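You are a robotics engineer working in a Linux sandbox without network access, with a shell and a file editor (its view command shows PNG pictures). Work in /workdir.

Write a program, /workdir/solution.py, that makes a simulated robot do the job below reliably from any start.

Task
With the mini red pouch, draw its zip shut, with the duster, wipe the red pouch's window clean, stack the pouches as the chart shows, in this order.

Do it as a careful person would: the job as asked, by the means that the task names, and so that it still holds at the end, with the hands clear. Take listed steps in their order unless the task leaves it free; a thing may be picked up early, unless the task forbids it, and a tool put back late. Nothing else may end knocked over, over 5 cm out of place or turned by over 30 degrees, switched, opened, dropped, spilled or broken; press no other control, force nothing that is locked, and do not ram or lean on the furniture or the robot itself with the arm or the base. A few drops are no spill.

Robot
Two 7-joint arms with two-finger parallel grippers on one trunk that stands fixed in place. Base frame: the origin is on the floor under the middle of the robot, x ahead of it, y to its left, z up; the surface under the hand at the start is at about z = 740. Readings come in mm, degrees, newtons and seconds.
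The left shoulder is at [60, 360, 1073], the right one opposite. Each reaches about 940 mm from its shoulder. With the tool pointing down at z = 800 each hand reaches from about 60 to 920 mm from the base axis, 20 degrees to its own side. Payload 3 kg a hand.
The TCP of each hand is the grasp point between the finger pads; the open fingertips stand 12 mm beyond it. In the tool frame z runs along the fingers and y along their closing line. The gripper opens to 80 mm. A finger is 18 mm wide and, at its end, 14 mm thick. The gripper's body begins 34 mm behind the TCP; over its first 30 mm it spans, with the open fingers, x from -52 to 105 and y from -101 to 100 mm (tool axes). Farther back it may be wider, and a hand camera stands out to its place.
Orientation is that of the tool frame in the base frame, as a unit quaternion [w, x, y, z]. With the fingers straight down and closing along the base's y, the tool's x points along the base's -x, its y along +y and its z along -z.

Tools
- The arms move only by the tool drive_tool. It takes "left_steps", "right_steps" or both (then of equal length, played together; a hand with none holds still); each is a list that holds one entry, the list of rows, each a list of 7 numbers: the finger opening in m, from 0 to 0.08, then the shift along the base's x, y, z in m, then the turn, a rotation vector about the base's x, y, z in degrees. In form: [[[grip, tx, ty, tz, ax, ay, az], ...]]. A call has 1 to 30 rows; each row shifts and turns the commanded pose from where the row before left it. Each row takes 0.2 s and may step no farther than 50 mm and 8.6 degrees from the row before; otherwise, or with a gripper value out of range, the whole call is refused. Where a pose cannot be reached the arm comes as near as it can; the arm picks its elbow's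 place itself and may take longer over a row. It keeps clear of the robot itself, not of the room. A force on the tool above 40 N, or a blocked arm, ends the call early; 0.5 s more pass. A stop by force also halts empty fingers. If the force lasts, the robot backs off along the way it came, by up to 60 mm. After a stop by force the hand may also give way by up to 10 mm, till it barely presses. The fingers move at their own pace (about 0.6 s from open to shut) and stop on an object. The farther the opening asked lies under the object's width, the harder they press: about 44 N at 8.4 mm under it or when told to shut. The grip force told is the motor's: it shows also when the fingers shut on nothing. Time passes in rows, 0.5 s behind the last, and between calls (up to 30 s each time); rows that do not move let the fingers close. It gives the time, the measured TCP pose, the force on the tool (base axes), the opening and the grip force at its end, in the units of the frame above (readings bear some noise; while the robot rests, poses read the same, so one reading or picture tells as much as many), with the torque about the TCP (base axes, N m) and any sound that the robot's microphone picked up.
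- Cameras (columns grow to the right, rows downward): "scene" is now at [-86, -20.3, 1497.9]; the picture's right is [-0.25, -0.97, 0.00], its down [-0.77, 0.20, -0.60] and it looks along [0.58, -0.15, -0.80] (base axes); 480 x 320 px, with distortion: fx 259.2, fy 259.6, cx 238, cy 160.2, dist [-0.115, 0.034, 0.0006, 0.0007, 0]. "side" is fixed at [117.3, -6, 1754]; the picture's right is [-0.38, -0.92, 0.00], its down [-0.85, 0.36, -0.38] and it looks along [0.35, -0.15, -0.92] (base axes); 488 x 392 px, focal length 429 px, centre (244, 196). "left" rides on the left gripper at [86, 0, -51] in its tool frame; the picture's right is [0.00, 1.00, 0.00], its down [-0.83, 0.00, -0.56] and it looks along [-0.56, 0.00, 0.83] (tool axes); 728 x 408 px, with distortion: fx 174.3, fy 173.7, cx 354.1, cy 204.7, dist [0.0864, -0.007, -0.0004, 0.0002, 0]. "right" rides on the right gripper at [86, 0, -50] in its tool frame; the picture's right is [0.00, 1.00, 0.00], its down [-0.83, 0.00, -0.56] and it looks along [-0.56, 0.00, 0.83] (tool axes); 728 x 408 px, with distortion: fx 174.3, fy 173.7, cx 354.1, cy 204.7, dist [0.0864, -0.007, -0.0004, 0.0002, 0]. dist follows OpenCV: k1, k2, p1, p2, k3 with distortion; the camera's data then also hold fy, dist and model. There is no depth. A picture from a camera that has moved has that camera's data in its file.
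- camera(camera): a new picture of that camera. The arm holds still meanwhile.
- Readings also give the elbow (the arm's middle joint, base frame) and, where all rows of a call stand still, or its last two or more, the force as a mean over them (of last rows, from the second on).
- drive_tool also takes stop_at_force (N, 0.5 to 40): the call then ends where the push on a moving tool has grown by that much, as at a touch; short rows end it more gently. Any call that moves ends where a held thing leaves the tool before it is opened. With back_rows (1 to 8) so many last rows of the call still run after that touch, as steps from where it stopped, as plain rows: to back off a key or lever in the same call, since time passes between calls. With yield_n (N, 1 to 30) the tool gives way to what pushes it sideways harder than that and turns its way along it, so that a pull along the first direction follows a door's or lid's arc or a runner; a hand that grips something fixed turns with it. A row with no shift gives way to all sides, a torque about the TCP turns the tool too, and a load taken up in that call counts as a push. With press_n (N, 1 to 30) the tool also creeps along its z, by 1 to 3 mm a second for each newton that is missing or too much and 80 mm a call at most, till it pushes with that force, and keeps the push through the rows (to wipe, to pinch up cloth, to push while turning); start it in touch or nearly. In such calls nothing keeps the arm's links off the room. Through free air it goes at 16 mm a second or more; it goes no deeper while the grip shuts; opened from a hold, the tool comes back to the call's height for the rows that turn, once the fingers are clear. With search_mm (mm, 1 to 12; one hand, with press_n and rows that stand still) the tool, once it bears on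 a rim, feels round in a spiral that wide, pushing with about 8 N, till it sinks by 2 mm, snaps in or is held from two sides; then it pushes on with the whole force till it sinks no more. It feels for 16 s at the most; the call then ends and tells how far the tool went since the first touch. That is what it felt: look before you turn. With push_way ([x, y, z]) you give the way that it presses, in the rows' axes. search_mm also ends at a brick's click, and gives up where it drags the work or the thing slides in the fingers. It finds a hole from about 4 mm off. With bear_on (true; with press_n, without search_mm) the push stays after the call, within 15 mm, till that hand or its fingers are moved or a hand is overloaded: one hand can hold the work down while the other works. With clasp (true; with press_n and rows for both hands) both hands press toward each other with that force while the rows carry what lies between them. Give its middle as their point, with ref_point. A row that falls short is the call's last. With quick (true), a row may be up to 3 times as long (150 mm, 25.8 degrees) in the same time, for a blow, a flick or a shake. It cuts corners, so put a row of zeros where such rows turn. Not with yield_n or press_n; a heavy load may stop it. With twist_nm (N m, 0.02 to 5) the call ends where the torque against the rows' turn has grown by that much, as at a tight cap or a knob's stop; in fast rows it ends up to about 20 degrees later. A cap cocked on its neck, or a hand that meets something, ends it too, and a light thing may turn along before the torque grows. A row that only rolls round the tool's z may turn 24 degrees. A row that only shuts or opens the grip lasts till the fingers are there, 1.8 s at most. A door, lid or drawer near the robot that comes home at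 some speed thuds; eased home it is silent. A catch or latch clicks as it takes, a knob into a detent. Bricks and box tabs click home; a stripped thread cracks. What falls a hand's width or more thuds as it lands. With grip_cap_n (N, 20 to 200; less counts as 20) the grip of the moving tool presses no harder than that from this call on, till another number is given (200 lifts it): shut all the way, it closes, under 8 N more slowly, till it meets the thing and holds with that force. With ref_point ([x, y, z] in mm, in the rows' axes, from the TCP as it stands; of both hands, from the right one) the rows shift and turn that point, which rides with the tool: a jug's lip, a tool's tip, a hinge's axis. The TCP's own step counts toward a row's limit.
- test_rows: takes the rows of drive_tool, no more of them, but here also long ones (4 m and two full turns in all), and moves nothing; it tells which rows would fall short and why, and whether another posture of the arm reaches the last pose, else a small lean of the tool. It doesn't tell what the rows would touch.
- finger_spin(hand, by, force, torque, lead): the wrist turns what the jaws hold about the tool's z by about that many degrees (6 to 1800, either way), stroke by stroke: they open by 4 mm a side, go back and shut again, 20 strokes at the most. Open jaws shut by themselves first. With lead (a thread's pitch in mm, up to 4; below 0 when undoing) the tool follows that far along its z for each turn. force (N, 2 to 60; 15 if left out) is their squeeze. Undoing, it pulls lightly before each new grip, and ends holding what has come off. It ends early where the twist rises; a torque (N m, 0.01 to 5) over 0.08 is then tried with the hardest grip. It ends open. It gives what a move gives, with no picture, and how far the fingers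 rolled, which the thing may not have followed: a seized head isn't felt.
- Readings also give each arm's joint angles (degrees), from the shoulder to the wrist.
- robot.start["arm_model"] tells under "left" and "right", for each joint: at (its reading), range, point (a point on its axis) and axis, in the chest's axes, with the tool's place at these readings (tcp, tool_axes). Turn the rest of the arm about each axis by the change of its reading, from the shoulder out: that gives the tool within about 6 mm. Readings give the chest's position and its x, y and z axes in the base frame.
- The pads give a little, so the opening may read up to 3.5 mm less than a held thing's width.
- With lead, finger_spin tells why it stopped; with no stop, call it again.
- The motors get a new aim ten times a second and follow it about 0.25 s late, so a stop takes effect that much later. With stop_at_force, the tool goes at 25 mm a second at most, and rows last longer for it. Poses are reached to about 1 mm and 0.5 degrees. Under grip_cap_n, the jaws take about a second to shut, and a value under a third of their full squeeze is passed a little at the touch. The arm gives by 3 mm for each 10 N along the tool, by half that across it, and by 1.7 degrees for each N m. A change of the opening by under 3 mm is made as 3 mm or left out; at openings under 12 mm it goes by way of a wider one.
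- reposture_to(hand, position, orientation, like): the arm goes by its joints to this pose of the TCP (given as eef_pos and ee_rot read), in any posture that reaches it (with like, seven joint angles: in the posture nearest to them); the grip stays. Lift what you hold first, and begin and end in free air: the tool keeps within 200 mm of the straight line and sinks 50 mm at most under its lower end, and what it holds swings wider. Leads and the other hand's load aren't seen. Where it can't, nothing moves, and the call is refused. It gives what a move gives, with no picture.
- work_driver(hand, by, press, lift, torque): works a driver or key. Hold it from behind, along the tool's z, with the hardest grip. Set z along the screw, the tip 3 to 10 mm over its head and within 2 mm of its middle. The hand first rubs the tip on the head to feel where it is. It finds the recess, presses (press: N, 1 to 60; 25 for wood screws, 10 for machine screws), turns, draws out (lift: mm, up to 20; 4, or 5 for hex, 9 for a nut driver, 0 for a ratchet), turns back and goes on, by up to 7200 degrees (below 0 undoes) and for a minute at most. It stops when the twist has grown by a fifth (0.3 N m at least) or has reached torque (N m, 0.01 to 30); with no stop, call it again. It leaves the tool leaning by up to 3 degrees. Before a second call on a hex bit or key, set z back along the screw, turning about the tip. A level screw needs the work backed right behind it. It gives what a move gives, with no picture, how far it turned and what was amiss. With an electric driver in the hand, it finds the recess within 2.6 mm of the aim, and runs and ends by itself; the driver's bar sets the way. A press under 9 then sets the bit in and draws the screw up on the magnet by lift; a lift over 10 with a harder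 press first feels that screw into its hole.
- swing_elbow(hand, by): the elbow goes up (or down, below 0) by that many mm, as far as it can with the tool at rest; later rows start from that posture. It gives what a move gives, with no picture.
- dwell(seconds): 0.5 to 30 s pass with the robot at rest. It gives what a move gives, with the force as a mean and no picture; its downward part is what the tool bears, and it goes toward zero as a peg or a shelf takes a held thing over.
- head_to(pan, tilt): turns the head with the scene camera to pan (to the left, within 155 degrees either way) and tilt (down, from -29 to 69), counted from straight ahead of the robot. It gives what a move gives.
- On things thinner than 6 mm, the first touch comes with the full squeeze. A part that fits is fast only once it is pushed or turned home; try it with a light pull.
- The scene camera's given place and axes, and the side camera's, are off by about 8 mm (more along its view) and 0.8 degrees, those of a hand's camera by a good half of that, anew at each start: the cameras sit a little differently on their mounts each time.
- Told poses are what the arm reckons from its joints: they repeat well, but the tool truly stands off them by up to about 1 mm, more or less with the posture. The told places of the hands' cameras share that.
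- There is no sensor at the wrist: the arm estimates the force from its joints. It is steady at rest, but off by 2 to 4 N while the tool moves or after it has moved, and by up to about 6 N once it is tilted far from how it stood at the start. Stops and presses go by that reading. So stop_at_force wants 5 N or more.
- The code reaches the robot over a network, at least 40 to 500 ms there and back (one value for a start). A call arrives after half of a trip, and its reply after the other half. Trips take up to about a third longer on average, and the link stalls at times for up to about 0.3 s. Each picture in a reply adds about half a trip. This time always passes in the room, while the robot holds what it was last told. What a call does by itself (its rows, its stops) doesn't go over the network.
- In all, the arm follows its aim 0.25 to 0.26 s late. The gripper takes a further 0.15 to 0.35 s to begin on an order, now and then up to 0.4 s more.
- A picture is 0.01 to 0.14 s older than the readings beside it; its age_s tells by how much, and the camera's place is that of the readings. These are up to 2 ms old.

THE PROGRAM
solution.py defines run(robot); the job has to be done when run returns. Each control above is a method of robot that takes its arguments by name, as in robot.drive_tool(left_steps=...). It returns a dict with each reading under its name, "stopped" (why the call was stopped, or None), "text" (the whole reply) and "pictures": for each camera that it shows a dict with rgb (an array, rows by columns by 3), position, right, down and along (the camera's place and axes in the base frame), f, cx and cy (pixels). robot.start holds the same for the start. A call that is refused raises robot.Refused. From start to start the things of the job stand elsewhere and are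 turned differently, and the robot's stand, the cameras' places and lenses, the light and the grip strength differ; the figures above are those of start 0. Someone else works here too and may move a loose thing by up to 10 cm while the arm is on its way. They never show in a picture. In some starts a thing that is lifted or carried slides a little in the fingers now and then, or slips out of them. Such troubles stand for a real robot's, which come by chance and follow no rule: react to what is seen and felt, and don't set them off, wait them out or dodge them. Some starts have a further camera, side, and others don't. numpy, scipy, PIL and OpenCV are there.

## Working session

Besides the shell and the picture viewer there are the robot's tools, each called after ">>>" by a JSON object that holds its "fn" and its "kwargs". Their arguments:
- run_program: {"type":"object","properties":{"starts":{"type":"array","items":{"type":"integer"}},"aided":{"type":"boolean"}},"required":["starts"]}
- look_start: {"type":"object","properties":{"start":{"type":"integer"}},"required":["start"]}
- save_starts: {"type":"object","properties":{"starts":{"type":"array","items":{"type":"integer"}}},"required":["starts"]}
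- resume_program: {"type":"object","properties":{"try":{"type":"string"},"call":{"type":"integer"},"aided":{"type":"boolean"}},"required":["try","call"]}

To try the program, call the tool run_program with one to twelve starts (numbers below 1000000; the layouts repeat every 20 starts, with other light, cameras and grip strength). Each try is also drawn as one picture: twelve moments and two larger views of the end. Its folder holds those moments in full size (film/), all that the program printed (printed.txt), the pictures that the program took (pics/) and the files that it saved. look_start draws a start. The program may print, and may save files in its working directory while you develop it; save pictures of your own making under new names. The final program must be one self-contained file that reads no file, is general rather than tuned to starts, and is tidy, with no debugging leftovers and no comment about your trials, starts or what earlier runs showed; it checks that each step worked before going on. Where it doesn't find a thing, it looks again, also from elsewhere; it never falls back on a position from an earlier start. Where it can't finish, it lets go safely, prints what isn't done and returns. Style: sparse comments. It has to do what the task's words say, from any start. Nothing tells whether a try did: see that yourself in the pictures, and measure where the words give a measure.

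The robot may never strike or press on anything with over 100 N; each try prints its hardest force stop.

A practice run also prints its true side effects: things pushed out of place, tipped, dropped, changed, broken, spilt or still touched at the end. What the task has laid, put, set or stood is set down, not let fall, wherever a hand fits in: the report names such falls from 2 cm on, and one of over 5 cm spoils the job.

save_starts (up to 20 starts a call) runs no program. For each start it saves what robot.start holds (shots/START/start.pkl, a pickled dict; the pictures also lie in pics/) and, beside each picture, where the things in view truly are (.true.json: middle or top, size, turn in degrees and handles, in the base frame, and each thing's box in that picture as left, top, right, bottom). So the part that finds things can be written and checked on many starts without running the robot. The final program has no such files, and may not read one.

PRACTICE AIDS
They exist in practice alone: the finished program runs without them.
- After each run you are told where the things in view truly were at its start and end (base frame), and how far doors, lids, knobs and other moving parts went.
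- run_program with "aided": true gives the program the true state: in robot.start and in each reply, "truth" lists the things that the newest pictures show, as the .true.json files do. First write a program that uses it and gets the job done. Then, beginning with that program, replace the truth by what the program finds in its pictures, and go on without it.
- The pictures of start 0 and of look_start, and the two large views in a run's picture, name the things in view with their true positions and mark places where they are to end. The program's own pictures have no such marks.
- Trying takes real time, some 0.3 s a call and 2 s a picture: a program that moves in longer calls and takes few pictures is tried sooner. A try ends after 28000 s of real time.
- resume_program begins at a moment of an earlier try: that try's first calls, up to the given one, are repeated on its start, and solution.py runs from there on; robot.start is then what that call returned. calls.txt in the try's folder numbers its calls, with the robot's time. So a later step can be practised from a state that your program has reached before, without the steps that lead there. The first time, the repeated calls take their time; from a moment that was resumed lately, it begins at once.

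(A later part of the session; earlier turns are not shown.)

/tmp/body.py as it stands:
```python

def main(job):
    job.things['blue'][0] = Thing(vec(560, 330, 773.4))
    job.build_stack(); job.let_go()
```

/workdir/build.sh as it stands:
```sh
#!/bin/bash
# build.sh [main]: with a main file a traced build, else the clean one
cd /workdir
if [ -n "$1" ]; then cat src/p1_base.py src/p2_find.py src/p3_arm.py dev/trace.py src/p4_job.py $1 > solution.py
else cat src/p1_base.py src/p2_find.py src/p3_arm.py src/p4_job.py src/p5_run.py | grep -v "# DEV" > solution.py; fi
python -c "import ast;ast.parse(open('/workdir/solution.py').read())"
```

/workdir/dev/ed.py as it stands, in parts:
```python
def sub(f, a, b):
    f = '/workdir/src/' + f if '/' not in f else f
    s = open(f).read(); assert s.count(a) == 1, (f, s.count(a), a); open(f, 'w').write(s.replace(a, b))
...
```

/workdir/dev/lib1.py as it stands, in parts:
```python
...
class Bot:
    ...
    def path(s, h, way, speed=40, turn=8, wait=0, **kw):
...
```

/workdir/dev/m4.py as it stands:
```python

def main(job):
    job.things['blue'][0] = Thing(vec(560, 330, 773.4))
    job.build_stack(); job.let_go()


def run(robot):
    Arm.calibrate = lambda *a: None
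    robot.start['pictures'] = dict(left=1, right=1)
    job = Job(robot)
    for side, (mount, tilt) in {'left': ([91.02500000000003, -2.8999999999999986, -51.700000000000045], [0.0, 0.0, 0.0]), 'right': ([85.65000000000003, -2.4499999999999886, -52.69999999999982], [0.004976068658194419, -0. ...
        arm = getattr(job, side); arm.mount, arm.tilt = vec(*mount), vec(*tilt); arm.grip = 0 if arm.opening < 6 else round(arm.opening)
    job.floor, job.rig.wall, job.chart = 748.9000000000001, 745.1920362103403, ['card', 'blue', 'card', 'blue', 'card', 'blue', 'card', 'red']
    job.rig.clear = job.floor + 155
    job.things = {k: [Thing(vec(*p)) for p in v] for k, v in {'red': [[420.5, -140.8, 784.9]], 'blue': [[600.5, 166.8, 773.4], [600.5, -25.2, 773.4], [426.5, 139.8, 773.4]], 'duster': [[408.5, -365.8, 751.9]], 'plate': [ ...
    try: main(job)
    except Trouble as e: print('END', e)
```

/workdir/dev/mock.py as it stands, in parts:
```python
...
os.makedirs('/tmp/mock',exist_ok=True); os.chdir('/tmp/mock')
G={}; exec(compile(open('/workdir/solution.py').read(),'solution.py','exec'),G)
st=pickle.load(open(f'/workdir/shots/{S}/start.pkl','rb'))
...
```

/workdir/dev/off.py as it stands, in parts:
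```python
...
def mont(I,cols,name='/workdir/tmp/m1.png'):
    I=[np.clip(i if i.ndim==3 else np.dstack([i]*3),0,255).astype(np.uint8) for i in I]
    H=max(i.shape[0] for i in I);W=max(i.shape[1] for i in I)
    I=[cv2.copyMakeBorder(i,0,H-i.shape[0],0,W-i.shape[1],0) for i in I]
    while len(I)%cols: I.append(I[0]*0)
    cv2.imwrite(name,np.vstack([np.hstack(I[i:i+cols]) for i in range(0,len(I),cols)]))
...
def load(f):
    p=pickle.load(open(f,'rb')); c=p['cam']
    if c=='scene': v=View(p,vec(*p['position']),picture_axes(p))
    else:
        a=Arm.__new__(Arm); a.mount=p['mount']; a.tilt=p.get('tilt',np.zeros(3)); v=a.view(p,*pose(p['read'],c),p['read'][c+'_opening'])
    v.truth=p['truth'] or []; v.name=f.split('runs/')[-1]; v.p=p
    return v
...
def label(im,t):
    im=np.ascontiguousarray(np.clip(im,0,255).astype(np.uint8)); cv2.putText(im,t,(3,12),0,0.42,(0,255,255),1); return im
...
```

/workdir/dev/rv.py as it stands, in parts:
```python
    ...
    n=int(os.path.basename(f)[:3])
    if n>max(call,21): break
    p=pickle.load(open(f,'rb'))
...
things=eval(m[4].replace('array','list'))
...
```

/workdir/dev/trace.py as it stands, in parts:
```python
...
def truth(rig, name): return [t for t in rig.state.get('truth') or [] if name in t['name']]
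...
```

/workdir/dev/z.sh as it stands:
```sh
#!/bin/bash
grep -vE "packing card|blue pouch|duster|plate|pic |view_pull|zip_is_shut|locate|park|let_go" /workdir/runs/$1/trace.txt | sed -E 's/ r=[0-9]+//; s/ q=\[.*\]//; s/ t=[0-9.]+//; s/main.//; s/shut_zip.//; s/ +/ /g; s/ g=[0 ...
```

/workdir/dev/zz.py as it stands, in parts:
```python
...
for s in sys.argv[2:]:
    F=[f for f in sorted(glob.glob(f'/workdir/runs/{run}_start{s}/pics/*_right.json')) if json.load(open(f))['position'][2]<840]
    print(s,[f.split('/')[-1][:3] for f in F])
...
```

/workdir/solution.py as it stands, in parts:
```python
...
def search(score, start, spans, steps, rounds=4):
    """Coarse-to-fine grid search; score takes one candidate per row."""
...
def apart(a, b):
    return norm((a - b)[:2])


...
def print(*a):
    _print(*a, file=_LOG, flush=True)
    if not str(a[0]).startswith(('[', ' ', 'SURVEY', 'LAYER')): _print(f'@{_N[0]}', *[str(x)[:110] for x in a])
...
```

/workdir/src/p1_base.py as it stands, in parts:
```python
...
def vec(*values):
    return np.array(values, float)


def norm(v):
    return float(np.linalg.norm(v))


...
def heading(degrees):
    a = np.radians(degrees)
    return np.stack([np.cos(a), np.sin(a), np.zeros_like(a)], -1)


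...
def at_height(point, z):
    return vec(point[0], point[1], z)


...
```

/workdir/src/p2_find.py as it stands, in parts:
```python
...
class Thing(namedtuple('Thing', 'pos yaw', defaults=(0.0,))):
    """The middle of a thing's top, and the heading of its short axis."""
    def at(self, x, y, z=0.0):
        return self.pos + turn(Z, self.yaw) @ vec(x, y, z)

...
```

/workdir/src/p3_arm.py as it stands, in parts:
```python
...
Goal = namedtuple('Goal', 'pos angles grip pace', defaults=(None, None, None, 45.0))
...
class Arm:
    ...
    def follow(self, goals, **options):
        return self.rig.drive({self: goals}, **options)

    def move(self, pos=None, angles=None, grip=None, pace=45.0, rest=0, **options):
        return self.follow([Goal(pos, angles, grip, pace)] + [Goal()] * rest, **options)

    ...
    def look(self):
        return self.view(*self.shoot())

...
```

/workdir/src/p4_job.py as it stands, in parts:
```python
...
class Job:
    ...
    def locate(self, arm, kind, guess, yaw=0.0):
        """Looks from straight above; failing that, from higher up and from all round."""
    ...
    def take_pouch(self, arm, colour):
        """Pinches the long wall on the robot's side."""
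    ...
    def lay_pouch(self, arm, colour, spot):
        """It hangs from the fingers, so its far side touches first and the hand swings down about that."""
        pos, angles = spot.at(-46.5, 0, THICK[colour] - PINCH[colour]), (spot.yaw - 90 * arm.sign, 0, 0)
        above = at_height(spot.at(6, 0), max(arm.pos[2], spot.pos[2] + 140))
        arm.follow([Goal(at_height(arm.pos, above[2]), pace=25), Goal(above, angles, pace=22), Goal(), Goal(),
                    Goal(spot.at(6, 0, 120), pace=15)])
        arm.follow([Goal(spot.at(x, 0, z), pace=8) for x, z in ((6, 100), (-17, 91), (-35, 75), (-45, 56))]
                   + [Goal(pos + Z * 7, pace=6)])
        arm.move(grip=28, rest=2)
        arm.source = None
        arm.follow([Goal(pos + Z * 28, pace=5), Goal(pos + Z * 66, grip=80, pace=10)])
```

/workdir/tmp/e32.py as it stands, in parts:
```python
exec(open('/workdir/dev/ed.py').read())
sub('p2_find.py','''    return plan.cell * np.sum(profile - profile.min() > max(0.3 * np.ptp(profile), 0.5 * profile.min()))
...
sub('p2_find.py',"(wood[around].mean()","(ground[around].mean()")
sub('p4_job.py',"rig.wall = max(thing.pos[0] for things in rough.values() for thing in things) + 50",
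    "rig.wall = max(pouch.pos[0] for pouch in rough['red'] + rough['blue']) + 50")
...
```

```bash
cd /workdir && sed -n 255,345p runs/048_start64/trace.txt | sed -E 's/ q=\[.*\]//; s/t=[0-9.]+ r=[0-9]+ //; s/ g=[0-9.]+//' | cut -c1-150
```

```text
LAYER again [1.9 1.5] 0.2
[150] update.locate.swing r [723.7  47.1 903.8] a=[90  0  0] e=0.7 F=[-1.2  0.5 -0.6] o=79.9
[151] choose_pouch.update.locate r [723.6  47.3 883. ] a=[90  0  0] e=1.1 F=[-0.4 -0.5 -0.5] o=79.9
[152] pic right choose_pouch.update.locate
    >> find blue [744.8  19.5 773.5] yaw 0.0 q=0.83 (guess [741.2  22.6 773.5] 0)
[153] build_stack.add_layer.take_pouch r [701.1  19.7 769. ] a=[90  0  0] e=1.4 F=[-1.4  0.6  3.7] o=34.4
        T mini blue pouch [745, 17, 759]   772.0 [[700, 88], [700, -51], [800, -56], [791, 89]]
[154] build_stack.add_layer.take_pouch r [701.1  19.9 769.4] a=[90  0  0] e=1.7 F=[-0.8  0.6  2.8] o=3.0
        T mini blue pouch [741, 17, 760]   774.0 [[696, 86], [695, -48], [803, -52], [786, 89]]
[155] build_stack.add_layer.take_pouch r [720.1  19.7 917.4] a=[90  0  0] e=0.7 F=[-0.2 -0.1 -1.5] o=3.0
        T mini blue pouch [733, 17, 865]   919.0 [[698, -49], [763, -51], [769, 86], [704, 88]]
[156] build_stack.add_layer.lay_pouch r [ 747.5 -190.7  879.2] a=[90  0  0] e=0.4 F=[-1.5  0.7 -0.7] o=3.0
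        T mini blue pouch [761, -193, 827]   881.0 [[726, -260], [791, -261], [796, -124], [730, -122]]
[157] build_stack.add_layer.lay_pouch r [ 694.9 -191.3  786.1] a=[90  0  0] e=1.1 F=[-1.4  1.5  3.3] o=3.0
        T packing card [723, -188, 758] 83.0 0  
        T mini blue pouch [734, -194, 773]   788.0 [[688, -125], [688, -260], [779, -263], [778, -122]]
[158] build_stack.add_layer.lay_pouch r [ 695.  -191.   785.2] a=[90  0  0] e=0.6 F=[-0.8  0.8  2.9] o=27.8
        T mini blue pouch [743, -193, 772]   787.0 [[697, -123], [700, -263], [790, -262], [788, -120]]
[159] build_stack.add_layer.lay_pouch r [ 694.9 -191.3  844.1] a=[90  0  0] e=0.4 F=[-1.4  2.4 -0.5] o=79.9
        T mini blue pouch [743, -194, 774]   788.0 [[697, -123], [699, -263], [790, -262], [788, -121]]
[160] add_layer.locate.rise r [ 695.1 -191.5  903.2] a=[90  0  0] e=0.8 F=[-1.4  1.2 -0.6] o=79.9
[161] add_layer.locate.swing r [ 796.3 -190.9  892.1] a=[0 0 0] e=0.5 F=[-0.8  1.3  1.6] o=79.9
[162] pic right build_stack.add_layer.locate
    >> find blue [ 743.3 -191.9  783.5] yaw 1.2 q=0.89 (guess [ 741.4 -191.1  783.5] 0)
LAYER blue [ 1.9 -0.8] 0.8
[163] take_card.locate.swing r [ 716.3 -302.4  988.2] a=[0 0 0] e=0.4 F=[-0.4  1.9 -0.8] o=79.9
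[164] pic right add_layer.take_card.locate
    >> find rack [ 726.2 -415.7  859. ] yaw 0.5 q=0.86 (guess [ 721.8 -407.9  859. ] -90)
[165] build_stack.add_layer.take_card r [ 726.6 -415.8  889.2] a=[0 0 0] e=0.5 F=[-1.2  2.  -1.2] o=31.8
[166] build_stack.add_layer.take_card r [ 726.9 -415.2  836.3] a=[0 0 0] e=0.9 F=[-1.5  1.7 -1.4] o=15.9
[167] build_stack.add_layer.take_card r [ 726.7 -416.   836.2] a=[0 0 0] e=0.6 F=[-2.2  1.5 -1.2] o=1.5
[168] build_stack.add_layer.take_card r [ 726.3 -415.5  980.6] a=[0 0 0] e=0.5 F=[ 0.4  2.3 -0.6] o=1.5
        T packing card [725, -416, 949] 0.0 90  
[169] add_layer.bring_card.swing r [ 743.  -161.7  980.8] a=[91  0  0] e=0.6 F=[-1.4  1.2 -1.3] o=1.5
        T packing card [743, -163, 949] 91.0 90  
[170] pic right build_stack.add_layer.bring_card
    >> find blue [ 742.9 -191.1  783.5] yaw 1.0 q=0.89 (guess [ 743.3 -191.9  783.5] 1)
[171] build_stack.add_layer.lay_card r [ 743.8 -191.1  861.2] a=[91  0 30] e=0.5 F=[ 0.3 -0.4  0.3] o=1.5
        T packing card [760, -193, 833] 91.0 60  
        T mini blue pouch [747, -197, 773]   786.0 [[700, -127], [704, -266], [794, -265], [791, -124]]
[172] build_stack.add_layer.lay_card r [ 743.7 -191.1  861. ] a=[91  0 30] e=0.7 F=[ 0.6 -0.9 -0.4] o=79.9
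        T packing card [743, -192, 820] 91.0 37  
        T mini blue pouch [750, -200, 773]   787.0 [[704, -130], [707, -270], [797, -268], [794, -127]]
[173] build_stack.add_layer.lay_card r [ 709.7 -192.   785.7] a=[91  0 10] e=1.3 F=[0.3 1.1 2.2] o=79.9
        T packing card [720, -192, 782] 90.0 3  
        T mini blue pouch [747, -201, 771]   785.0 [[701, -131], [704, -271], [794, -269], [791, -128]]
[174] add_layer.locate.rise r [ 708.6 -192.2  903.3] a=[91  0 10] e=0.9 F=[ 1.1  1.1 -1.7] o=79.9
        T packing card [714, -192, 784] 91.0 3  
        T mini blue pouch [747, -201, 773]   787.0 [[701, -131], [704, -271], [794, -270], [791, -128]]
[175] add_layer.locate.swing r [ 795.9 -190.6  934.1] a=[0 0 0] e=0.7 F=[-0.9  1.1 -0.1] o=79.9
[176] pic right build_stack.add_layer.locate
    >> find card [ 713.7 -191.9  785.5] yaw 1.2 q=0.93 (guess [ 741.7 -191.5  785.5] 0)
LAYER card [-28.   -0.1] 0.8
[177] add_layer.square_up.swing r [ 639.2 -191.8  903.9] a=[0 0 0] e=0.6 F=[ 1.   1.7 -0.7] o=79.9
[178] build_stack.add_layer.square_up r [ 639.9 -191.7  823. ] a=[0 0 0] e=1.1 F=[-2.4  1.4 -0.3] o=50.0
[179] build_stack.add_layer.square_up r [ 672.2 -191.8  822.3] a=[0 0 0] e=0.6 F=[-1.6  0.  -0.3] o=50.0
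        T packing card [742, -193, 786] 90.0 3  
[180] add_layer.locate.rise r [ 671.6 -192.1  903.4] a=[0 0 0] e=0.6 F=[ 0.3 -0.3 -1.9] o=50.0
[181] add_layer.locate.swing r [ 796.  -190.8  933.6] a=[0 0 0] e=0.8 F=[-1.8  1.7 -1.1] o=50.0
[182] build_stack.add_layer.locate r [ 795.9 -190.7  934. ] a=[0 0 0] e=0.7 F=[-1.4  1.7 -0.6] o=79.9
[183] pic right build_stack.add_layer.locate
    >> find card [ 742.5 -192.6  785.5] yaw 1.0 q=1.00 (guess [ 741.7 -191.5  785.5] 0)
LAYER again [ 0.7 -1.1] 0.5
[184] update.locate.swing r [641.7 156.8 903.9] a=[90  0  0] e=0.6 F=[-0.1  0.1 -0.2] o=79.9
[185] choose_pouch.update.locate r [641.7 156.8 881.7] a=[90  0  0] e=0.6 F=[-0.6  0.4 -1.5] o=79.9
[186] pic right choose_pouch.update.locate
    >> find blue [743.9 205.1 773.5] yaw -0.2 q=0.77 (guess [741.2 210.1 773.5] 0)
[187] choose_pouch.park.rise r [641.8 156.7 902.9] a=[90  0  0] e=1.1 F=[-1.9  1.7 -0.3] o=79.9
[188] choose_pouch.park.swing r [ 419.6 -579.8 1020.1] a=[0 0 0] e=0.5 F=[ 0.8  2.7 -0.4] o=79.9
[189] update.locate.swing l [739.2 175.7 898.7] a=[-90   0   0] e=0.6 F=[ 0.5 -0.8  1. ] o=79.9
[190] pic left choose_pouch.update.locate
    >> find blue [745.  206.2 773.5] yaw 0.0 q=0.76 (guess [743.9 205.1 773.5] -0)
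[191] add_layer.choose_pouch.take_pouch l [700.8 205.9 769.3] a=[-90   0   0] e=1.3 F=[ 0.4 -1.2  5.7] o=33.7
        T mini blue pouch [745, 203, 759]   772.0 [[699, 276], [700, 136], [799, 131], [791, 276]]
[192] add_layer.choose_pouch.take_pouch l [700.8 205.6 769.5] a=[-90   0   0] e=1.6 F=[0.7 0.7 5. ] o=3.0
        T mini blue pouch [741, 203, 760]   773.0 [[694, 274], [694, 137], [806, 137], [786, 275]]
[193] add_layer.choose_pouch.take_pouch l [720.8 206.5 918. ] a=[-90   0   0] e=0.6 F=[ 1.3 -0.6  1. ] o=3.0
        T mini blue pouch [735, 204, 866]   919.0 [[700, 138], [765, 136], [771, 272], [705, 276]]
[194] add_layer.choose_pouch.lay_pouch l [750.   19.2 868.9] a=[-90   0   0] e=0.8 F=[ 0.2 -0.1  1.5] o=3.0
        T mini blue pouch [765, 17, 817]   870.0 [[730, -50], [796, -51], [802, 85], [735, 89]]
[195] add_layer.choose_pouch.lay_pouch l [698.1  18.8 775.6] a=[-90   0   0] e=0.9 F=[0.5 0.  2.2] o=3.0
        T mini blue pouch [737, 17, 762]   777.0 [[691, 87], [691, -49], [780, -52], [782, 88]]
[196] add_layer.choose_pouch.lay_pouch l [698.1  19.  775.2] a=[-90   0   0] e=0.6 F=[ 0.2 -0.2  1.8] o=27.8
[197] add_layer.choose_pouch.lay_pouch l [698.1  19.2 834.1] a=[-90   0   0] e=0.4 F=[ 0.8 -0.3  1.9] o=79.9
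[198] choose_pouch.park.rise l [697.5  19.2 903.4] a=[-90   0   0] e=1.0 F=[ 0.1 -0.7  1.7] o=79.9
[199] choose_pouch.park.swing l [ 419.4  579.5 1019.6] a=[0 0 0] e=0.9 F=[ 1.1 -0.1  1.3] o=79.9
[200] choose_pouch.locate.swing r [ 797.2 -193.   933.7] a=[0 0 0] e=1.2 F=[-0.4  2.3  0.1] o=79.9
[201] pic right add_layer.choose_pouch.locate
    >> find card [ 742.8 -193.   785.5] yaw 1.0 q=1.00 (guess [ 742.5 -192.6  785.5] 1)
[202] update.locate.swing r [725.2  42.9 903.4] a=[90  0  0] e=0.7 F=[-0.4  1.2  0.1] o=79.9
[203] choose_pouch.update.locate r [725.9  41.7 882.8] a=[90  0  0] e=1.3 F=[0.2 0.5 0. ] o=79.9
```

```bash
cd /workdir && cat > dev/drag.py <<'E'
import re,glob,os,sys,numpy as np
for d in sorted(glob.glob('/workdir/runs/'+sys.argv[1])):
    if not os.path.exists(d+'/trace.txt'): continue
    t=open(d+'/trace.txt').read()
    if 'T packing' not in t or 'add_layer.lay_pouch' not in t: continue
    arc=re.search(r'for x, z in \((\(.*?\))',open(d+'/solution.py').read())
    cur=None; last=None; out=[]; n=0
    for l in t.splitlines():
        if l.startswith('['):
            new='add_layer.lay_pouch' in l
            if new and not cur: out.append('.')
            cur=new
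        m=re.search(r'T packing card \[(.*?)\] (\S+) (\S+)',l)
        if m:
            p=np.array(eval(m[1]+','+m[2]+','+m[3]))
            if cur and last is not None and abs(p[2]-last[2])<10: out[-1]=str((p-last)[[0,1,3]].astype(int).tolist()).replace(' ','')
            elif not cur and p[4]<20: last=p
    print(os.path.basename(d),arc and arc[1],' '.join(out))
E
python dev/drag.py '0*' | tail -60
```

```text
017_start0 None . [5,-2,2] [1,0,-1] [2,-1,0]
017_start1 None .
017_start11 None .
017_start2 None . [0,0,1] [4,0,0] [6,-1,-1]
017_start3 None . [-1,0,1] [-3,-32,15]
017_start6 None . [2,0,1] [4,-1,0] [0,-1,1]
017_start7 None . [18,0,11] [4,1,-1] .
017_start8 None . [1,1,1] [2,0,-1]
019_start1 None . [43,0,9] [0,1,0]
019_start10 None . [1,1,0] [8,-1,2] [-1,-1,0]
019_start13 None . [1,1,0] . .
019_start14 None . [14,0,1] [4,0,-1] [0,1,1]
019_start15 None . [30,-3,8] [2,0,0] . [89,7,0]
019_start17 None . [1,1,0] . [2,0,-1]
019_start3 None . [-1,0,0] [40,-84,-25]
019_start6 None . [1,-1,1]
019_start8 None . [0,1,-1] [3,-4,2]
019_start9 None . [2,1,0] [2,-1,0] [33,0,2]
036_start20 (3, 100) . [1,0,0] [0,1,0] [1,1,0]
036_start22 (3, 100) . [0,0,0] [1,0,0] [0,1,-1]
036_start25 (3, 100) . [1,0,0] .
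036_start34 (3, 100) . [3,0,0]
043_start34 (18, 101) . . [0,0,1] [1,0,-1]
048_start62 (6, 100) . [5,1,-1] [0,0,-1] .
048_start63 (6, 100) . [0,-2,1] [0,-2,0] .
048_start64 (6, 100) [-18,2,-8] [4,1,2] . [4,0,-1]
048_start67 (6, 100) . [0,0,0] [1,0,0] [2,1,0]
```

```bash
cd /workdir && cat > tmp/b.py <<'E'
def main(job):
    arm=job.right; job.rig.gains={c:np.ones(3) for c in ('left','right','scene')}
    spot=Thing(vec(741.4,-191.1,759.0),0.4)
    arm.look()
    for x,z in ((6,110),(6,100),(-6,95.5),(-17,91),(-26,83),(-35,75),(-45,56),(-46,40),(-46.5,26)):
        arm.move(spot.at(x,0,z),pace=8); arm.look()
    arm.move(grip=28,rest=2); arm.look()
    arm.move(spot.at(-46.5,0,47),pace=5); arm.look()
E
python dev/rv.py 048_start64 156 tmp/b.py; grep -n "robot.start\['pictures'\]" dev/rv.py
```

```text
20:    robot.start['pictures'] = dict(left=1, right=1)Traceback (most recent call last):
  File "/workdir/dev/rv.py", line 9, in <module>
    if p['cam']!='scene': M[p['cam']]=(p['mount'].tolist(),p['tilt'].tolist())
                                       ^^^^^^^^^^^^^^^^^
AttributeError: 'NoneType' object has no attribute 'tolist'
```

>>> {"fn": "resume_program", "kwargs": {"try": "048_start64", "call": 156, "aided": true}}

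```text
start 64: the program ran to its end; ended at 527 s after 90 calls; force stops 0; side effects: none; picture: runs/049_start64/film.png
truly, at the start (base frame, mm): mini red pouch middle [567.0, -92.0, 768.0]; duster middle [570.0, -320.0, 751.0], its own corners [[619.0, -372.0, 750.0], [620.0, -267.0, 750.0], [521.0, -268.0, 750.0], [520.0, -372.0, 750.0]], 100% lying open; packing card middle [725.0, -343.0, 804.0], turned 0.0 degrees; packing card middle [725.0, -379.0, 804.0], turned 0.0 degrees; packing card middle [725.0, -415.0, 804.0], turned 0.0 degrees; packing card middle [725.0, -451.0, 804.0], turned 0.0 degrees; mini blue pouch middle [580.0, 178.0, 761.0]; mini blue pouch middle [745.0, 203.0, 761.0]; mini blue pouch middle [745.0, 16.0, 761.0]; white stacking plate middle [740.0, -195.0, 753.0], turned -90.0 degrees; pouch batch board middle [655.0, -90.0, 755.0], turned -90.0 degrees
truly, at the end (base frame, mm): mini red pouch middle [579.0, -55.0, 767.0]; duster middle [563.0, -325.0, 756.0], its own corners [[604.0, -354.0, 750.0], [604.0, -274.0, 750.0], [535.0, -316.0, 752.0], [535.0, -369.0, 750.0]], 63% lying open; packing card middle [725.0, -345.0, 804.0], turned 0.0 degrees; packing card middle [725.0, -381.0, 804.0], turned 0.0 degrees; packing card middle [725.0, -417.0, 804.0], turned 0.0 degrees; packing card middle [741.0, -190.0, 758.0], turned 91.0 degrees; mini blue pouch middle [580.0, 178.0, 761.0]; mini blue pouch middle [745.0, 203.0, 761.0]; mini blue pouch middle [693.0, -254.0, 769.0]; white stacking plate middle [741.0, -195.0, 753.0], turned -90.0 degrees
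truly, parts that move: door lever turns from 0 (shut) to 40 (open) degrees: -0 at the start, -0 to -0 on the way, -0 at the end
@21 survey: the red thing was not found
@43 survey: the red thing was not found
@65 survey: the red thing was not found
@87 survey: the red thing was not found
@90 END the red thing was not found
```

```bash
cd /workdir && sed -i "s/if p\['cam'\]!='scene': M/if p['mount'] is not None: M/; s/max(call,21)/max(call,23)/" dev/rv.py && python dev/rv.py 048_start64 156 tmp/b.py && tail -14 solution.py | cut -c1-200
```

```text
    arm.move(spot.at(-46.5,0,47),pace=5); arm.look()


def run(robot):
    Arm.calibrate = lambda *a: None
    robot.start['pictures'] = dict(left=1, right=1)
    job = Job(robot)
    for side, (mount, tilt) in {'left': ([83.89999999999998, 4.550000000000011, -44.475000000000136], [0.0, 0.0, 0.0]), 'right': ([89.624632000368, -0.4820003679996661, -61.15000000000009], [-0.009412
        arm = getattr(job, side); arm.mount, arm.tilt = vec(*mount), vec(*tilt); arm.grip = 0 if arm.opening < 6 else round(arm.opening)
    job.floor, job.rig.wall, job.chart = 749.0, 894.1212129805969, ['card', 'blue', 'card', 'blue', 'card', 'blue', 'card', 'red']
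    job.rig.clear = job.floor + 155
    job.things = {k: [Thing(vec(*p)) for p in v] for k, v in {'red': [[579.1, -55.2, 785.0]], 'blue': [[741.2, 210.1, 773.5], [741.2, 22.6, 773.5], [573.2, 183.1, 773.5]], 'duster': [[567.8, -321.8, 7
    try: main(job)
    except Trouble as e: print('END', e)
```

>>> {"fn": "resume_program", "kwargs": {"try": "048_start64", "call": 156, "aided": true}}

```text
start 64: the program ran to its end; ended at 400 s after 25 calls; force stops 0; side effects: none; picture: runs/050_start64/film.png
truly, at the start (base frame, mm): mini red pouch middle [567.0, -92.0, 768.0]; duster middle [570.0, -320.0, 751.0], its own corners [[619.0, -372.0, 750.0], [620.0, -267.0, 750.0], [521.0, -268.0, 750.0], [520.0, -372.0, 750.0]], 100% lying open; packing card middle [725.0, -343.0, 804.0], turned 0.0 degrees; packing card middle [725.0, -379.0, 804.0], turned 0.0 degrees; packing card middle [725.0, -415.0, 804.0], turned 0.0 degrees; packing card middle [725.0, -451.0, 804.0], turned 0.0 degrees; mini blue pouch middle [580.0, 178.0, 761.0]; mini blue pouch middle [745.0, 203.0, 761.0]; mini blue pouch middle [745.0, 16.0, 761.0]; white stacking plate middle [740.0, -195.0, 753.0], turned -90.0 degrees; pouch batch board middle [655.0, -90.0, 755.0], turned -90.0 degrees
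truly, at the end (base frame, mm): mini red pouch middle [579.0, -55.0, 767.0]; duster middle [563.0, -325.0, 756.0], its own corners [[604.0, -354.0, 750.0], [604.0, -274.0, 750.0], [535.0, -316.0, 752.0], [535.0, -369.0, 750.0]], 63% lying open; packing card middle [725.0, -345.0, 804.0], turned 0.0 degrees; packing card middle [725.0, -381.0, 804.0], turned 0.0 degrees; packing card middle [725.0, -417.0, 804.0], turned 0.0 degrees; packing card middle [733.0, -192.0, 758.0], turned 86.0 degrees; mini blue pouch middle [580.0, 178.0, 761.0]; mini blue pouch middle [745.0, 203.0, 761.0]; mini blue pouch middle [744.0, -194.0, 771.0]; white stacking plate middle [741.0, -195.0, 753.0], turned -90.0 degrees; pouch batch board middle [655.0, -90.0, 755.0], turned -90.0 degrees
```

```bash
cd /workdir && d=$(ls -d runs/05* | tail -1); echo $d; grep -v "pic " $d/trace.txt | sed -E 's/ q=\[.*\]//; s/t=[0-9.]+ r=[0-9]+ //; s/ g=[0-9.]+//' | cut -c1-130 | tail -32; cat > tmp/v.py <<'E'
exec(open('dev/off.py').read())
import sys
I=[]
for f in sorted(glob.glob(sys.argv[1]+'/*main*.pkl')):
    v=load(f); im=v.rgb[90:300,200:520,::-1]; I.append(label(cv2.resize(255*(im/255)**0.7,None,fx=1.5,fy=1.5,interpolation=cv2.INTER_CUBIC),f.split('/')[-1][:3]))
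mont(I,3)
E
python tmp/v.py $d
```

```text
runs/050_start64
        T duster [563, -325, 756]   772.0 [[515, -326], [542, -374], [606, -363], [604, -274]]
        T packing card [725, -345, 804] 0.0 90  
        T packing card [725, -381, 804] 0.0 90  
        T packing card [725, -417, 804] 0.0 90  
        T packing card [741, -190, 758] 91.0 0  
        T mini blue pouch [580, 178, 761]   773.0 [[535, 250], [535, 110], [635, 107], [626, 251]]
        T mini blue pouch [745, 203, 761]   773.0 [[699, 277], [700, 135], [798, 131], [791, 276]]
        T mini blue pouch [761, -194, 826]   880.0 [[730, -122], [727, -260], [792, -261], [796, -124]]
        T white stacking plate [741, -195, 753] -90.0 0  
        T pouch batch board [655, -90, 755] -90.0 0  
[4] main r [ 747.6 -191.9  868.8] a=[91  0  0] e=0.8 F=[-0.2  2.3 -0.7] o=3.0
        T mini blue pouch [766, -195, 819]   870.0 [[732, -124], [731, -262], [800, -262], [802, -125]]
[6] main r [ 747.8 -191.9  858.7] a=[91  0  0] e=0.9 F=[-1.6  1.6  0.5] o=3.0
        T packing card [732, -192, 758] 86.0 0  
        T mini blue pouch [762, -195, 807]   860.0 [[731, -123], [728, -262], [790, -270], [798, -125]]
[8] main r [ 734.9 -191.3  853.9] a=[91  0  0] e=0.8 F=[ 0.3  2.  -0.7] o=3.0
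        T mini blue pouch [754, -194, 805]   855.0 [[721, -123], [719, -262], [792, -270], [792, -125]]
[10] main r [ 724.6 -192.1  849. ] a=[91  0  0] e=1.4 F=[-1.5 -0.2  0.4] o=3.0
        T mini blue pouch [747, -195, 802]   850.0 [[712, -123], [711, -263], [790, -270], [786, -125]]
[12] main r [ 715.6 -191.5  841.8] a=[91  0  0] e=0.3 F=[-0.6  0.6 -0.6] o=3.0
        T mini blue pouch [742, -195, 798]   843.0 [[701, -128], [699, -257], [790, -270], [782, -123]]
[14] main r [ 706.9 -191.2  833.6] a=[91  0  0] e=0.6 F=[-1.7  1.  -0.1] o=3.0
        T mini blue pouch [737, -194, 794]   835.0 [[694, -127], [692, -257], [790, -269], [779, -123]]
[16] main r [ 696.2 -191.8  814.3] a=[91  0  0] e=0.8 F=[-1.6  1.8  0.4] o=3.0
        T mini blue pouch [732, -195, 785]   816.0 [[688, -126], [687, -260], [789, -269], [775, -123]]
[18] main r [ 695.2 -191.5  799. ] a=[91  0  0] e=0.5 F=[-1.2  1.   0.1] o=3.0
        T mini blue pouch [733, -195, 777]   800.0 [[688, -125], [687, -260], [788, -269], [778, -123]]
[20] main r [ 695.1 -191.5  785.5] a=[91  0  0] e=0.5 F=[-1.3  0.5  1.4] o=3.0
        T mini blue pouch [734, -194, 772]   787.0 [[689, -125], [688, -260], [786, -269], [778, -122]]
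[22] main r [ 695.1 -191.5  784.8] a=[91  0  0] e=0.5 F=[-0.4  1.   0.4] o=27.8
        T mini blue pouch [744, -194, 770]   782.0 [[699, -123], [699, -263], [801, -265], [789, -122]]
[24] main r [ 694.6 -191.6  805.1] a=[91  0  0] e=1.0 F=[-1.2  2.3 -0.3] o=28.1
```

View /workdir/tmp/m1.png

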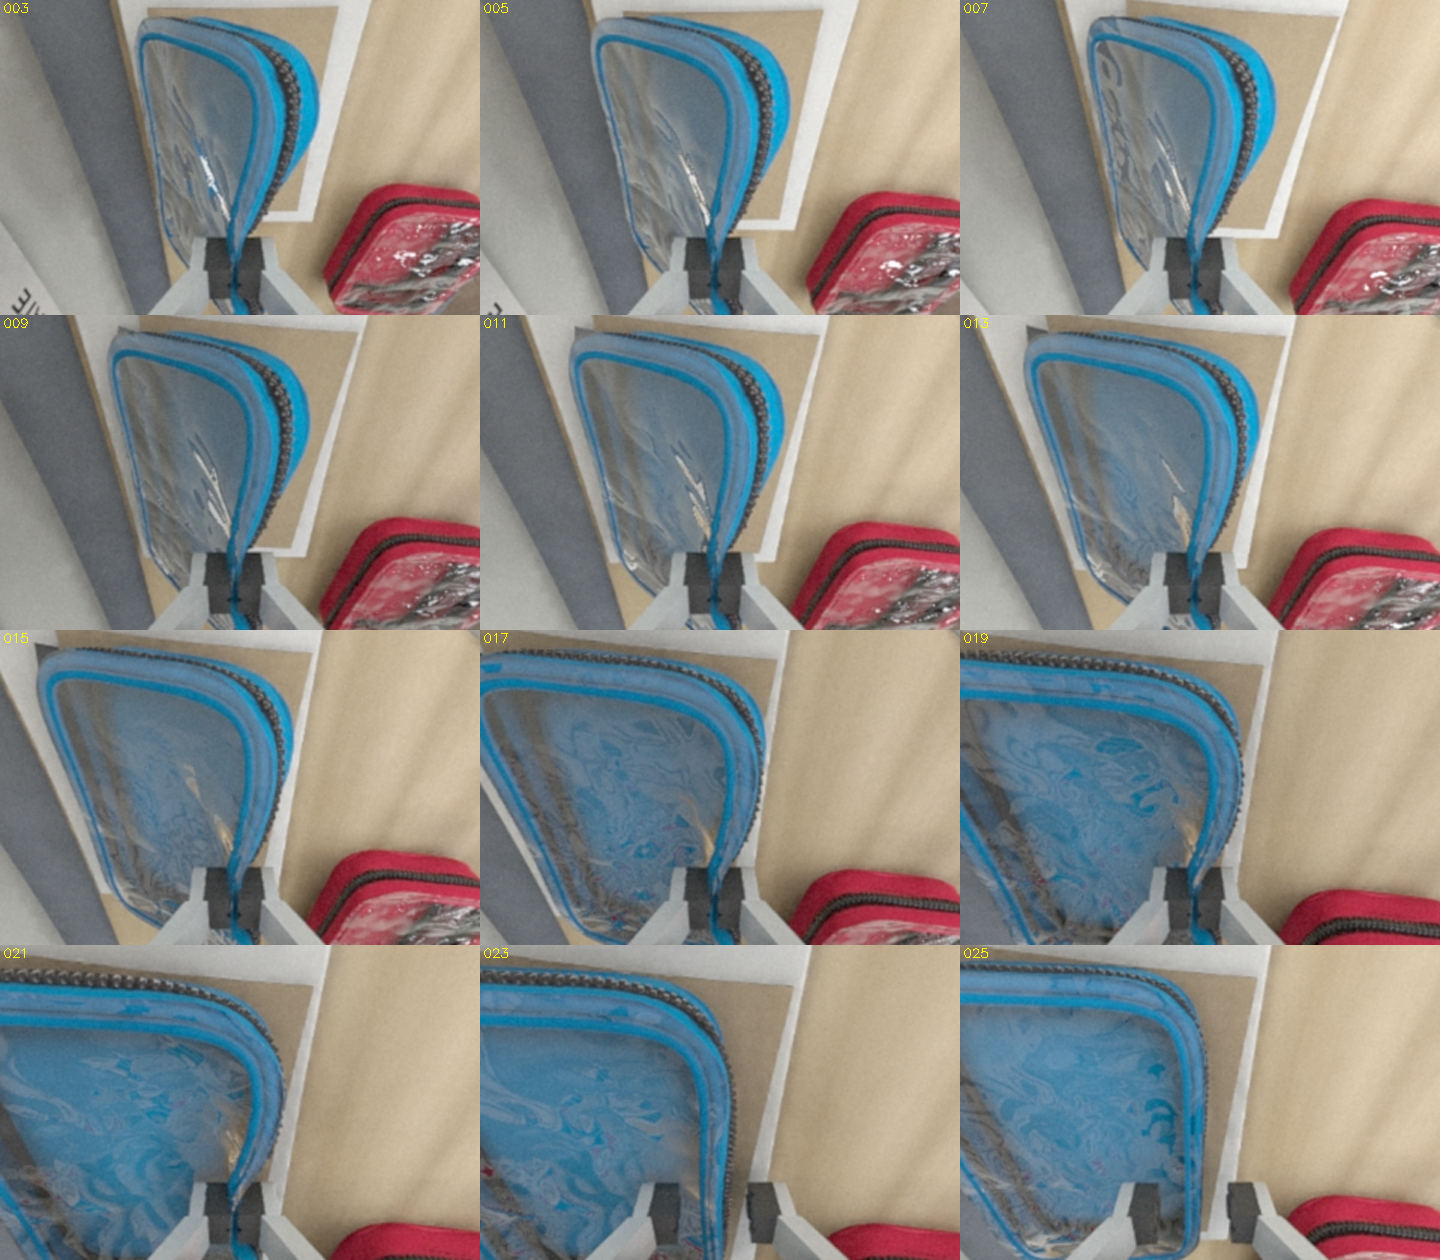

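```bash
cd /workdir && cat > tmp/b.py <<'E'
def main(job):
    arm=job.right; rig=job.rig; rig.gains={c:np.ones(3) for c in ('left','right','scene')}
    spot=Thing(vec(741.4,-191.1,759.0),0.4); vac=Thing(vec(745,17,749.),0.)
    arm.look()
    def swing(tag,n=7):
        xs=[]
        for i in range(n):
            arm.move(rest=i%2)
            t=min(truth(rig,'blue'),key=lambda t:norm(vec(*t['centre'])-arm.pos)); xs.append((max(c[0] for c in t['corners'])-arm.pos[0],t['centre'][1]-arm.pos[1]))
        xs=np.array(xs); print(tag,xs.min(0),xs.max(0))
    swing('first')
    for name in ('old','arc','arc2','old','arc'):
        job.lay_pouch(arm,'blue',vac)
        p=job.locate(arm,'blue',Thing(vac.pos+Z*24.5),90.0)
        pos, angles = p.at(-44.5, 0, -5.5), (p.yaw + 90, 0, 0)
        arm.follow([Goal(pos + Z * 80, angles, 34, 25), Goal(pos + Z * 30, pace=20), Goal(pos, pace=8)])
        arm.move(grip=0, rest=3, grip_cap_n=20); way=heading(p.yaw); b=Thing(at_height(p.pos,749),p.yaw)
        if name=='old': arm.follow([Goal(pos + way * 10 + Z * 40, pace=10), Goal(pos + way * 20 + Z * 150, pace=18)])
        if name=='arc': arm.follow([Goal(b.at(x,0,z),pace=8) for x,z in ((-42,56),(-31,75),(-15,91),(4,102),(4,125))]+[Goal(b.at(4,0,169),pace=18)])
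        if name=='arc2': arm.follow([Goal(b.at(x,0,z),pace=8) for x,z in ((-38,60),(-15,95),(-10,125))]+[Goal(b.at(-10,0,169),pace=18)])
        swing(name+' lifted')
        arm.follow([Goal(at_height(spot.at(6,0),arm.pos[2]),angles,pace=22),Goal(),Goal(),Goal(spot.at(6,0,120),pace=15)])
        swing(name+' over')
E
python dev/rv.py 048_start64 156 tmp/b.py
```

```text
(no output)
```

>>> {"fn": "resume_program", "kwargs": {"try": "048_start64", "call": 156, "aided": true}}

```text
start 64: the program ran to its end; ended at 635 s after 140 calls; force stops 0; side effects: batch teal is still touched; picture: runs/051_start64/film.png
truly, at the start (base frame, mm): mini red pouch middle [567.0, -92.0, 768.0]; duster middle [570.0, -320.0, 751.0], its own corners [[619.0, -372.0, 750.0], [620.0, -267.0, 750.0], [521.0, -268.0, 750.0], [520.0, -372.0, 750.0]], 100% lying open; packing card middle [725.0, -343.0, 804.0], turned 0.0 degrees; packing card middle [725.0, -379.0, 804.0], turned 0.0 degrees; packing card middle [725.0, -415.0, 804.0], turned 0.0 degrees; packing card middle [725.0, -451.0, 804.0], turned 0.0 degrees; mini blue pouch middle [580.0, 178.0, 761.0]; mini blue pouch middle [745.0, 203.0, 761.0]; mini blue pouch middle [745.0, 16.0, 761.0]; white stacking plate middle [740.0, -195.0, 753.0], turned -90.0 degrees; pouch batch board middle [655.0, -90.0, 755.0], turned -90.0 degrees
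truly, at the end (base frame, mm): mini red pouch middle [579.0, -55.0, 767.0]; duster middle [563.0, -325.0, 756.0], its own corners [[604.0, -354.0, 750.0], [604.0, -274.0, 750.0], [535.0, -316.0, 752.0], [535.0, -369.0, 750.0]], 63% lying open; packing card middle [725.0, -345.0, 804.0], turned 0.0 degrees; packing card middle [725.0, -381.0, 804.0], turned 0.0 degrees; packing card middle [725.0, -417.0, 804.0], turned 0.0 degrees; packing card middle [741.0, -190.0, 758.0], turned 91.0 degrees; mini blue pouch middle [580.0, 178.0, 761.0]; mini blue pouch middle [745.0, 204.0, 761.0]; mini blue pouch middle [762.0, -193.0, 826.0]; white stacking plate middle [741.0, -195.0, 753.0], turned -90.0 degrees; pouch batch board middle [655.0, -90.0, 755.0], turned -90.0 degrees
@10 first [48.5 -3.4] [48.5 -2.4]
@28 old lifted [50.  -1.3] [51.  -1.3]
@36 old over [49.6 -1.9] [52.6 -1.9]
@54 arc lifted [50.4 -3.3] [54.4 -2.3]
@62 arc over [50.6 -2.9] [50.6 -1.9]
@80 arc2 lifted [50.2 -2.3] [50.2 -2.3]
@88 arc2 over [50.6 -1.9] [55.6 -1.9]
@106 old lifted [50.3 -2.3] [51.3 -1.3]
@114 old over [50.6 -1.9] [50.6 -0.9]
@132 arc lifted [49.8 -2.3] [50.8 -1.3]
@140 arc over [50.6 -1.9] [51.6 -1.9]
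```

```bash
cd /workdir && cat > tmp/e.py <<'E'
exec(open('dev/ed.py').read())
sub('p4_job.py',"above = at_height(spot.at(6, 0), max","above = at_height(spot.at(2, 0), max")
sub('p4_job.py',"Goal(spot.at(6, 0, 120), pace=15)","Goal(spot.at(2, 0, 120), pace=15)")
sub('p4_job.py',"((6, 100), (-17, 91), (-35, 75), (-45, 56))","((2, 100), (-16, 90), (-32, 74), (-41, 58))")
E
python tmp/e.py; grep -n -A9 "def lay_pouch" runs/036_start20/solution.py
cat > tmp/b.py <<'E'
def main(job):
    arm=job.right; rig=job.rig; rig.gains={c:np.ones(3) for c in ('left','right','scene')}
    spot=Thing(vec(741.4,-191.1,759.0),0.4)
    arm.look()
    def show(tag):
        arm.move(rest=8)
        print(tag,*[(t['centre'],t.get('yaw')) for n in ('card','blue') for t in truth(rig,n) if apart(vec(*t['centre']),spot.pos)<60])
    for k in range(4):
        job.lay_pouch(arm,'blue',spot)
        job.things['blue'][0]=job.locate(arm,'blue',Thing(spot.pos+Z*24.5),90.0); show('laid')
        if k<3: job.take_pouch(arm,'blue'); show('lifted')
E
python dev/rv.py 048_start64 156 tmp/b.py
```

```text
1157:    def lay_pouch(self, arm, colour, spot):
1158-        """It hangs from the fingers, so its far side touches first and the hand swings down about that."""
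1159-        pos, angles = spot.at(-46.5, 0, THICK[colour] - PINCH[colour]), (spot.yaw - 90 * arm.sign, 0, 0)
1160-        height = max(arm.pos[2], spot.pos[2] + 140)
1161-        arm.follow([Goal(at_height(arm.pos, height), pace=25), Goal(at_height(spot.pos, height), angles, pace=22),
1162-                    Goal(), Goal(), Goal(spot.at(3, 0, 120), pace=15)])
1163-        arm.follow([Goal(spot.at(x, 0, z), pace=8) for x, z in ((3, 100), (-16, 89), (-31, 74), (-40, 58))]
1164-                   + [Goal(pos + Z * 7, pace=6)])
1165-        arm.move(grip=28, rest=2)
1166-        arm.source = None
```

>>> {"fn": "resume_program", "kwargs": {"try": "048_start64", "call": 156, "aided": true}}

```text
start 64: the program ran to its end; ended at 492 s after 47 calls; force stops 0; side effects: none; picture: runs/052_start64/film.png
truly, at the start (base frame, mm): mini red pouch middle [567.0, -92.0, 768.0]; duster middle [570.0, -320.0, 751.0], its own corners [[619.0, -372.0, 750.0], [620.0, -267.0, 750.0], [521.0, -268.0, 750.0], [520.0, -372.0, 750.0]], 100% lying open; packing card middle [725.0, -343.0, 804.0], turned 0.0 degrees; packing card middle [725.0, -379.0, 804.0], turned 0.0 degrees; packing card middle [725.0, -415.0, 804.0], turned 0.0 degrees; packing card middle [725.0, -451.0, 804.0], turned 0.0 degrees; mini blue pouch middle [580.0, 178.0, 761.0]; mini blue pouch middle [745.0, 203.0, 761.0]; mini blue pouch middle [745.0, 16.0, 761.0]; white stacking plate middle [740.0, -195.0, 753.0], turned -90.0 degrees; pouch batch board middle [655.0, -90.0, 755.0], turned -90.0 degrees
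truly, at the end (base frame, mm): mini red pouch middle [579.0, -55.0, 767.0]; duster middle [563.0, -325.0, 756.0], its own corners [[604.0, -354.0, 750.0], [604.0, -274.0, 750.0], [535.0, -316.0, 752.0], [535.0, -369.0, 750.0]], 63% lying open; packing card middle [725.0, -345.0, 804.0], turned 0.0 degrees; packing card middle [725.0, -381.0, 804.0], turned 0.0 degrees; packing card middle [725.0, -417.0, 804.0], turned 0.0 degrees; packing card middle [741.0, -190.0, 758.0], turned 91.0 degrees; mini blue pouch middle [580.0, 178.0, 761.0]; mini blue pouch middle [745.0, 203.0, 761.0]; mini blue pouch middle [743.0, -193.0, 771.0]; white stacking plate middle [741.0, -195.0, 753.0], turned -90.0 degrees; pouch batch board middle [655.0, -90.0, 755.0], turned -90.0 degrees
@11 laid ([741.0, -190.0, 758.0], 91.0) ([743.0, -195.0, 774.0], None)
@15 lifted ([741.0, -190.0, 758.0], 91.0) ([732.0, -194.0, 876.0], None)
@23 laid ([742.0, -190.0, 758.0], 91.0) ([743.0, -193.0, 774.0], None)
@27 lifted ([742.0, -190.0, 758.0], 91.0) ([733.0, -191.0, 876.0], None)
@35 laid ([742.0, -190.0, 758.0], 91.0) ([742.0, -194.0, 771.0], None)
@39 lifted ([741.0, -190.0, 758.0], 91.0) ([731.0, -194.0, 876.0], None)
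@47 laid ([741.0, -190.0, 758.0], 91.0) ([743.0, -193.0, 771.0], None)
```

```bash
cd /workdir && ./build.sh; python dev/mock.py 0 2>&1 | grep -v 'body z' | tail -3; awk 'length>120' solution.py; grep -c DEV solution.py; cp solution.py tmp/solution_053.py; rm -rf tmp/src053; cp -r src tmp/src053
```

```text
mock time 500.9999999999871 pictures 42
0
```

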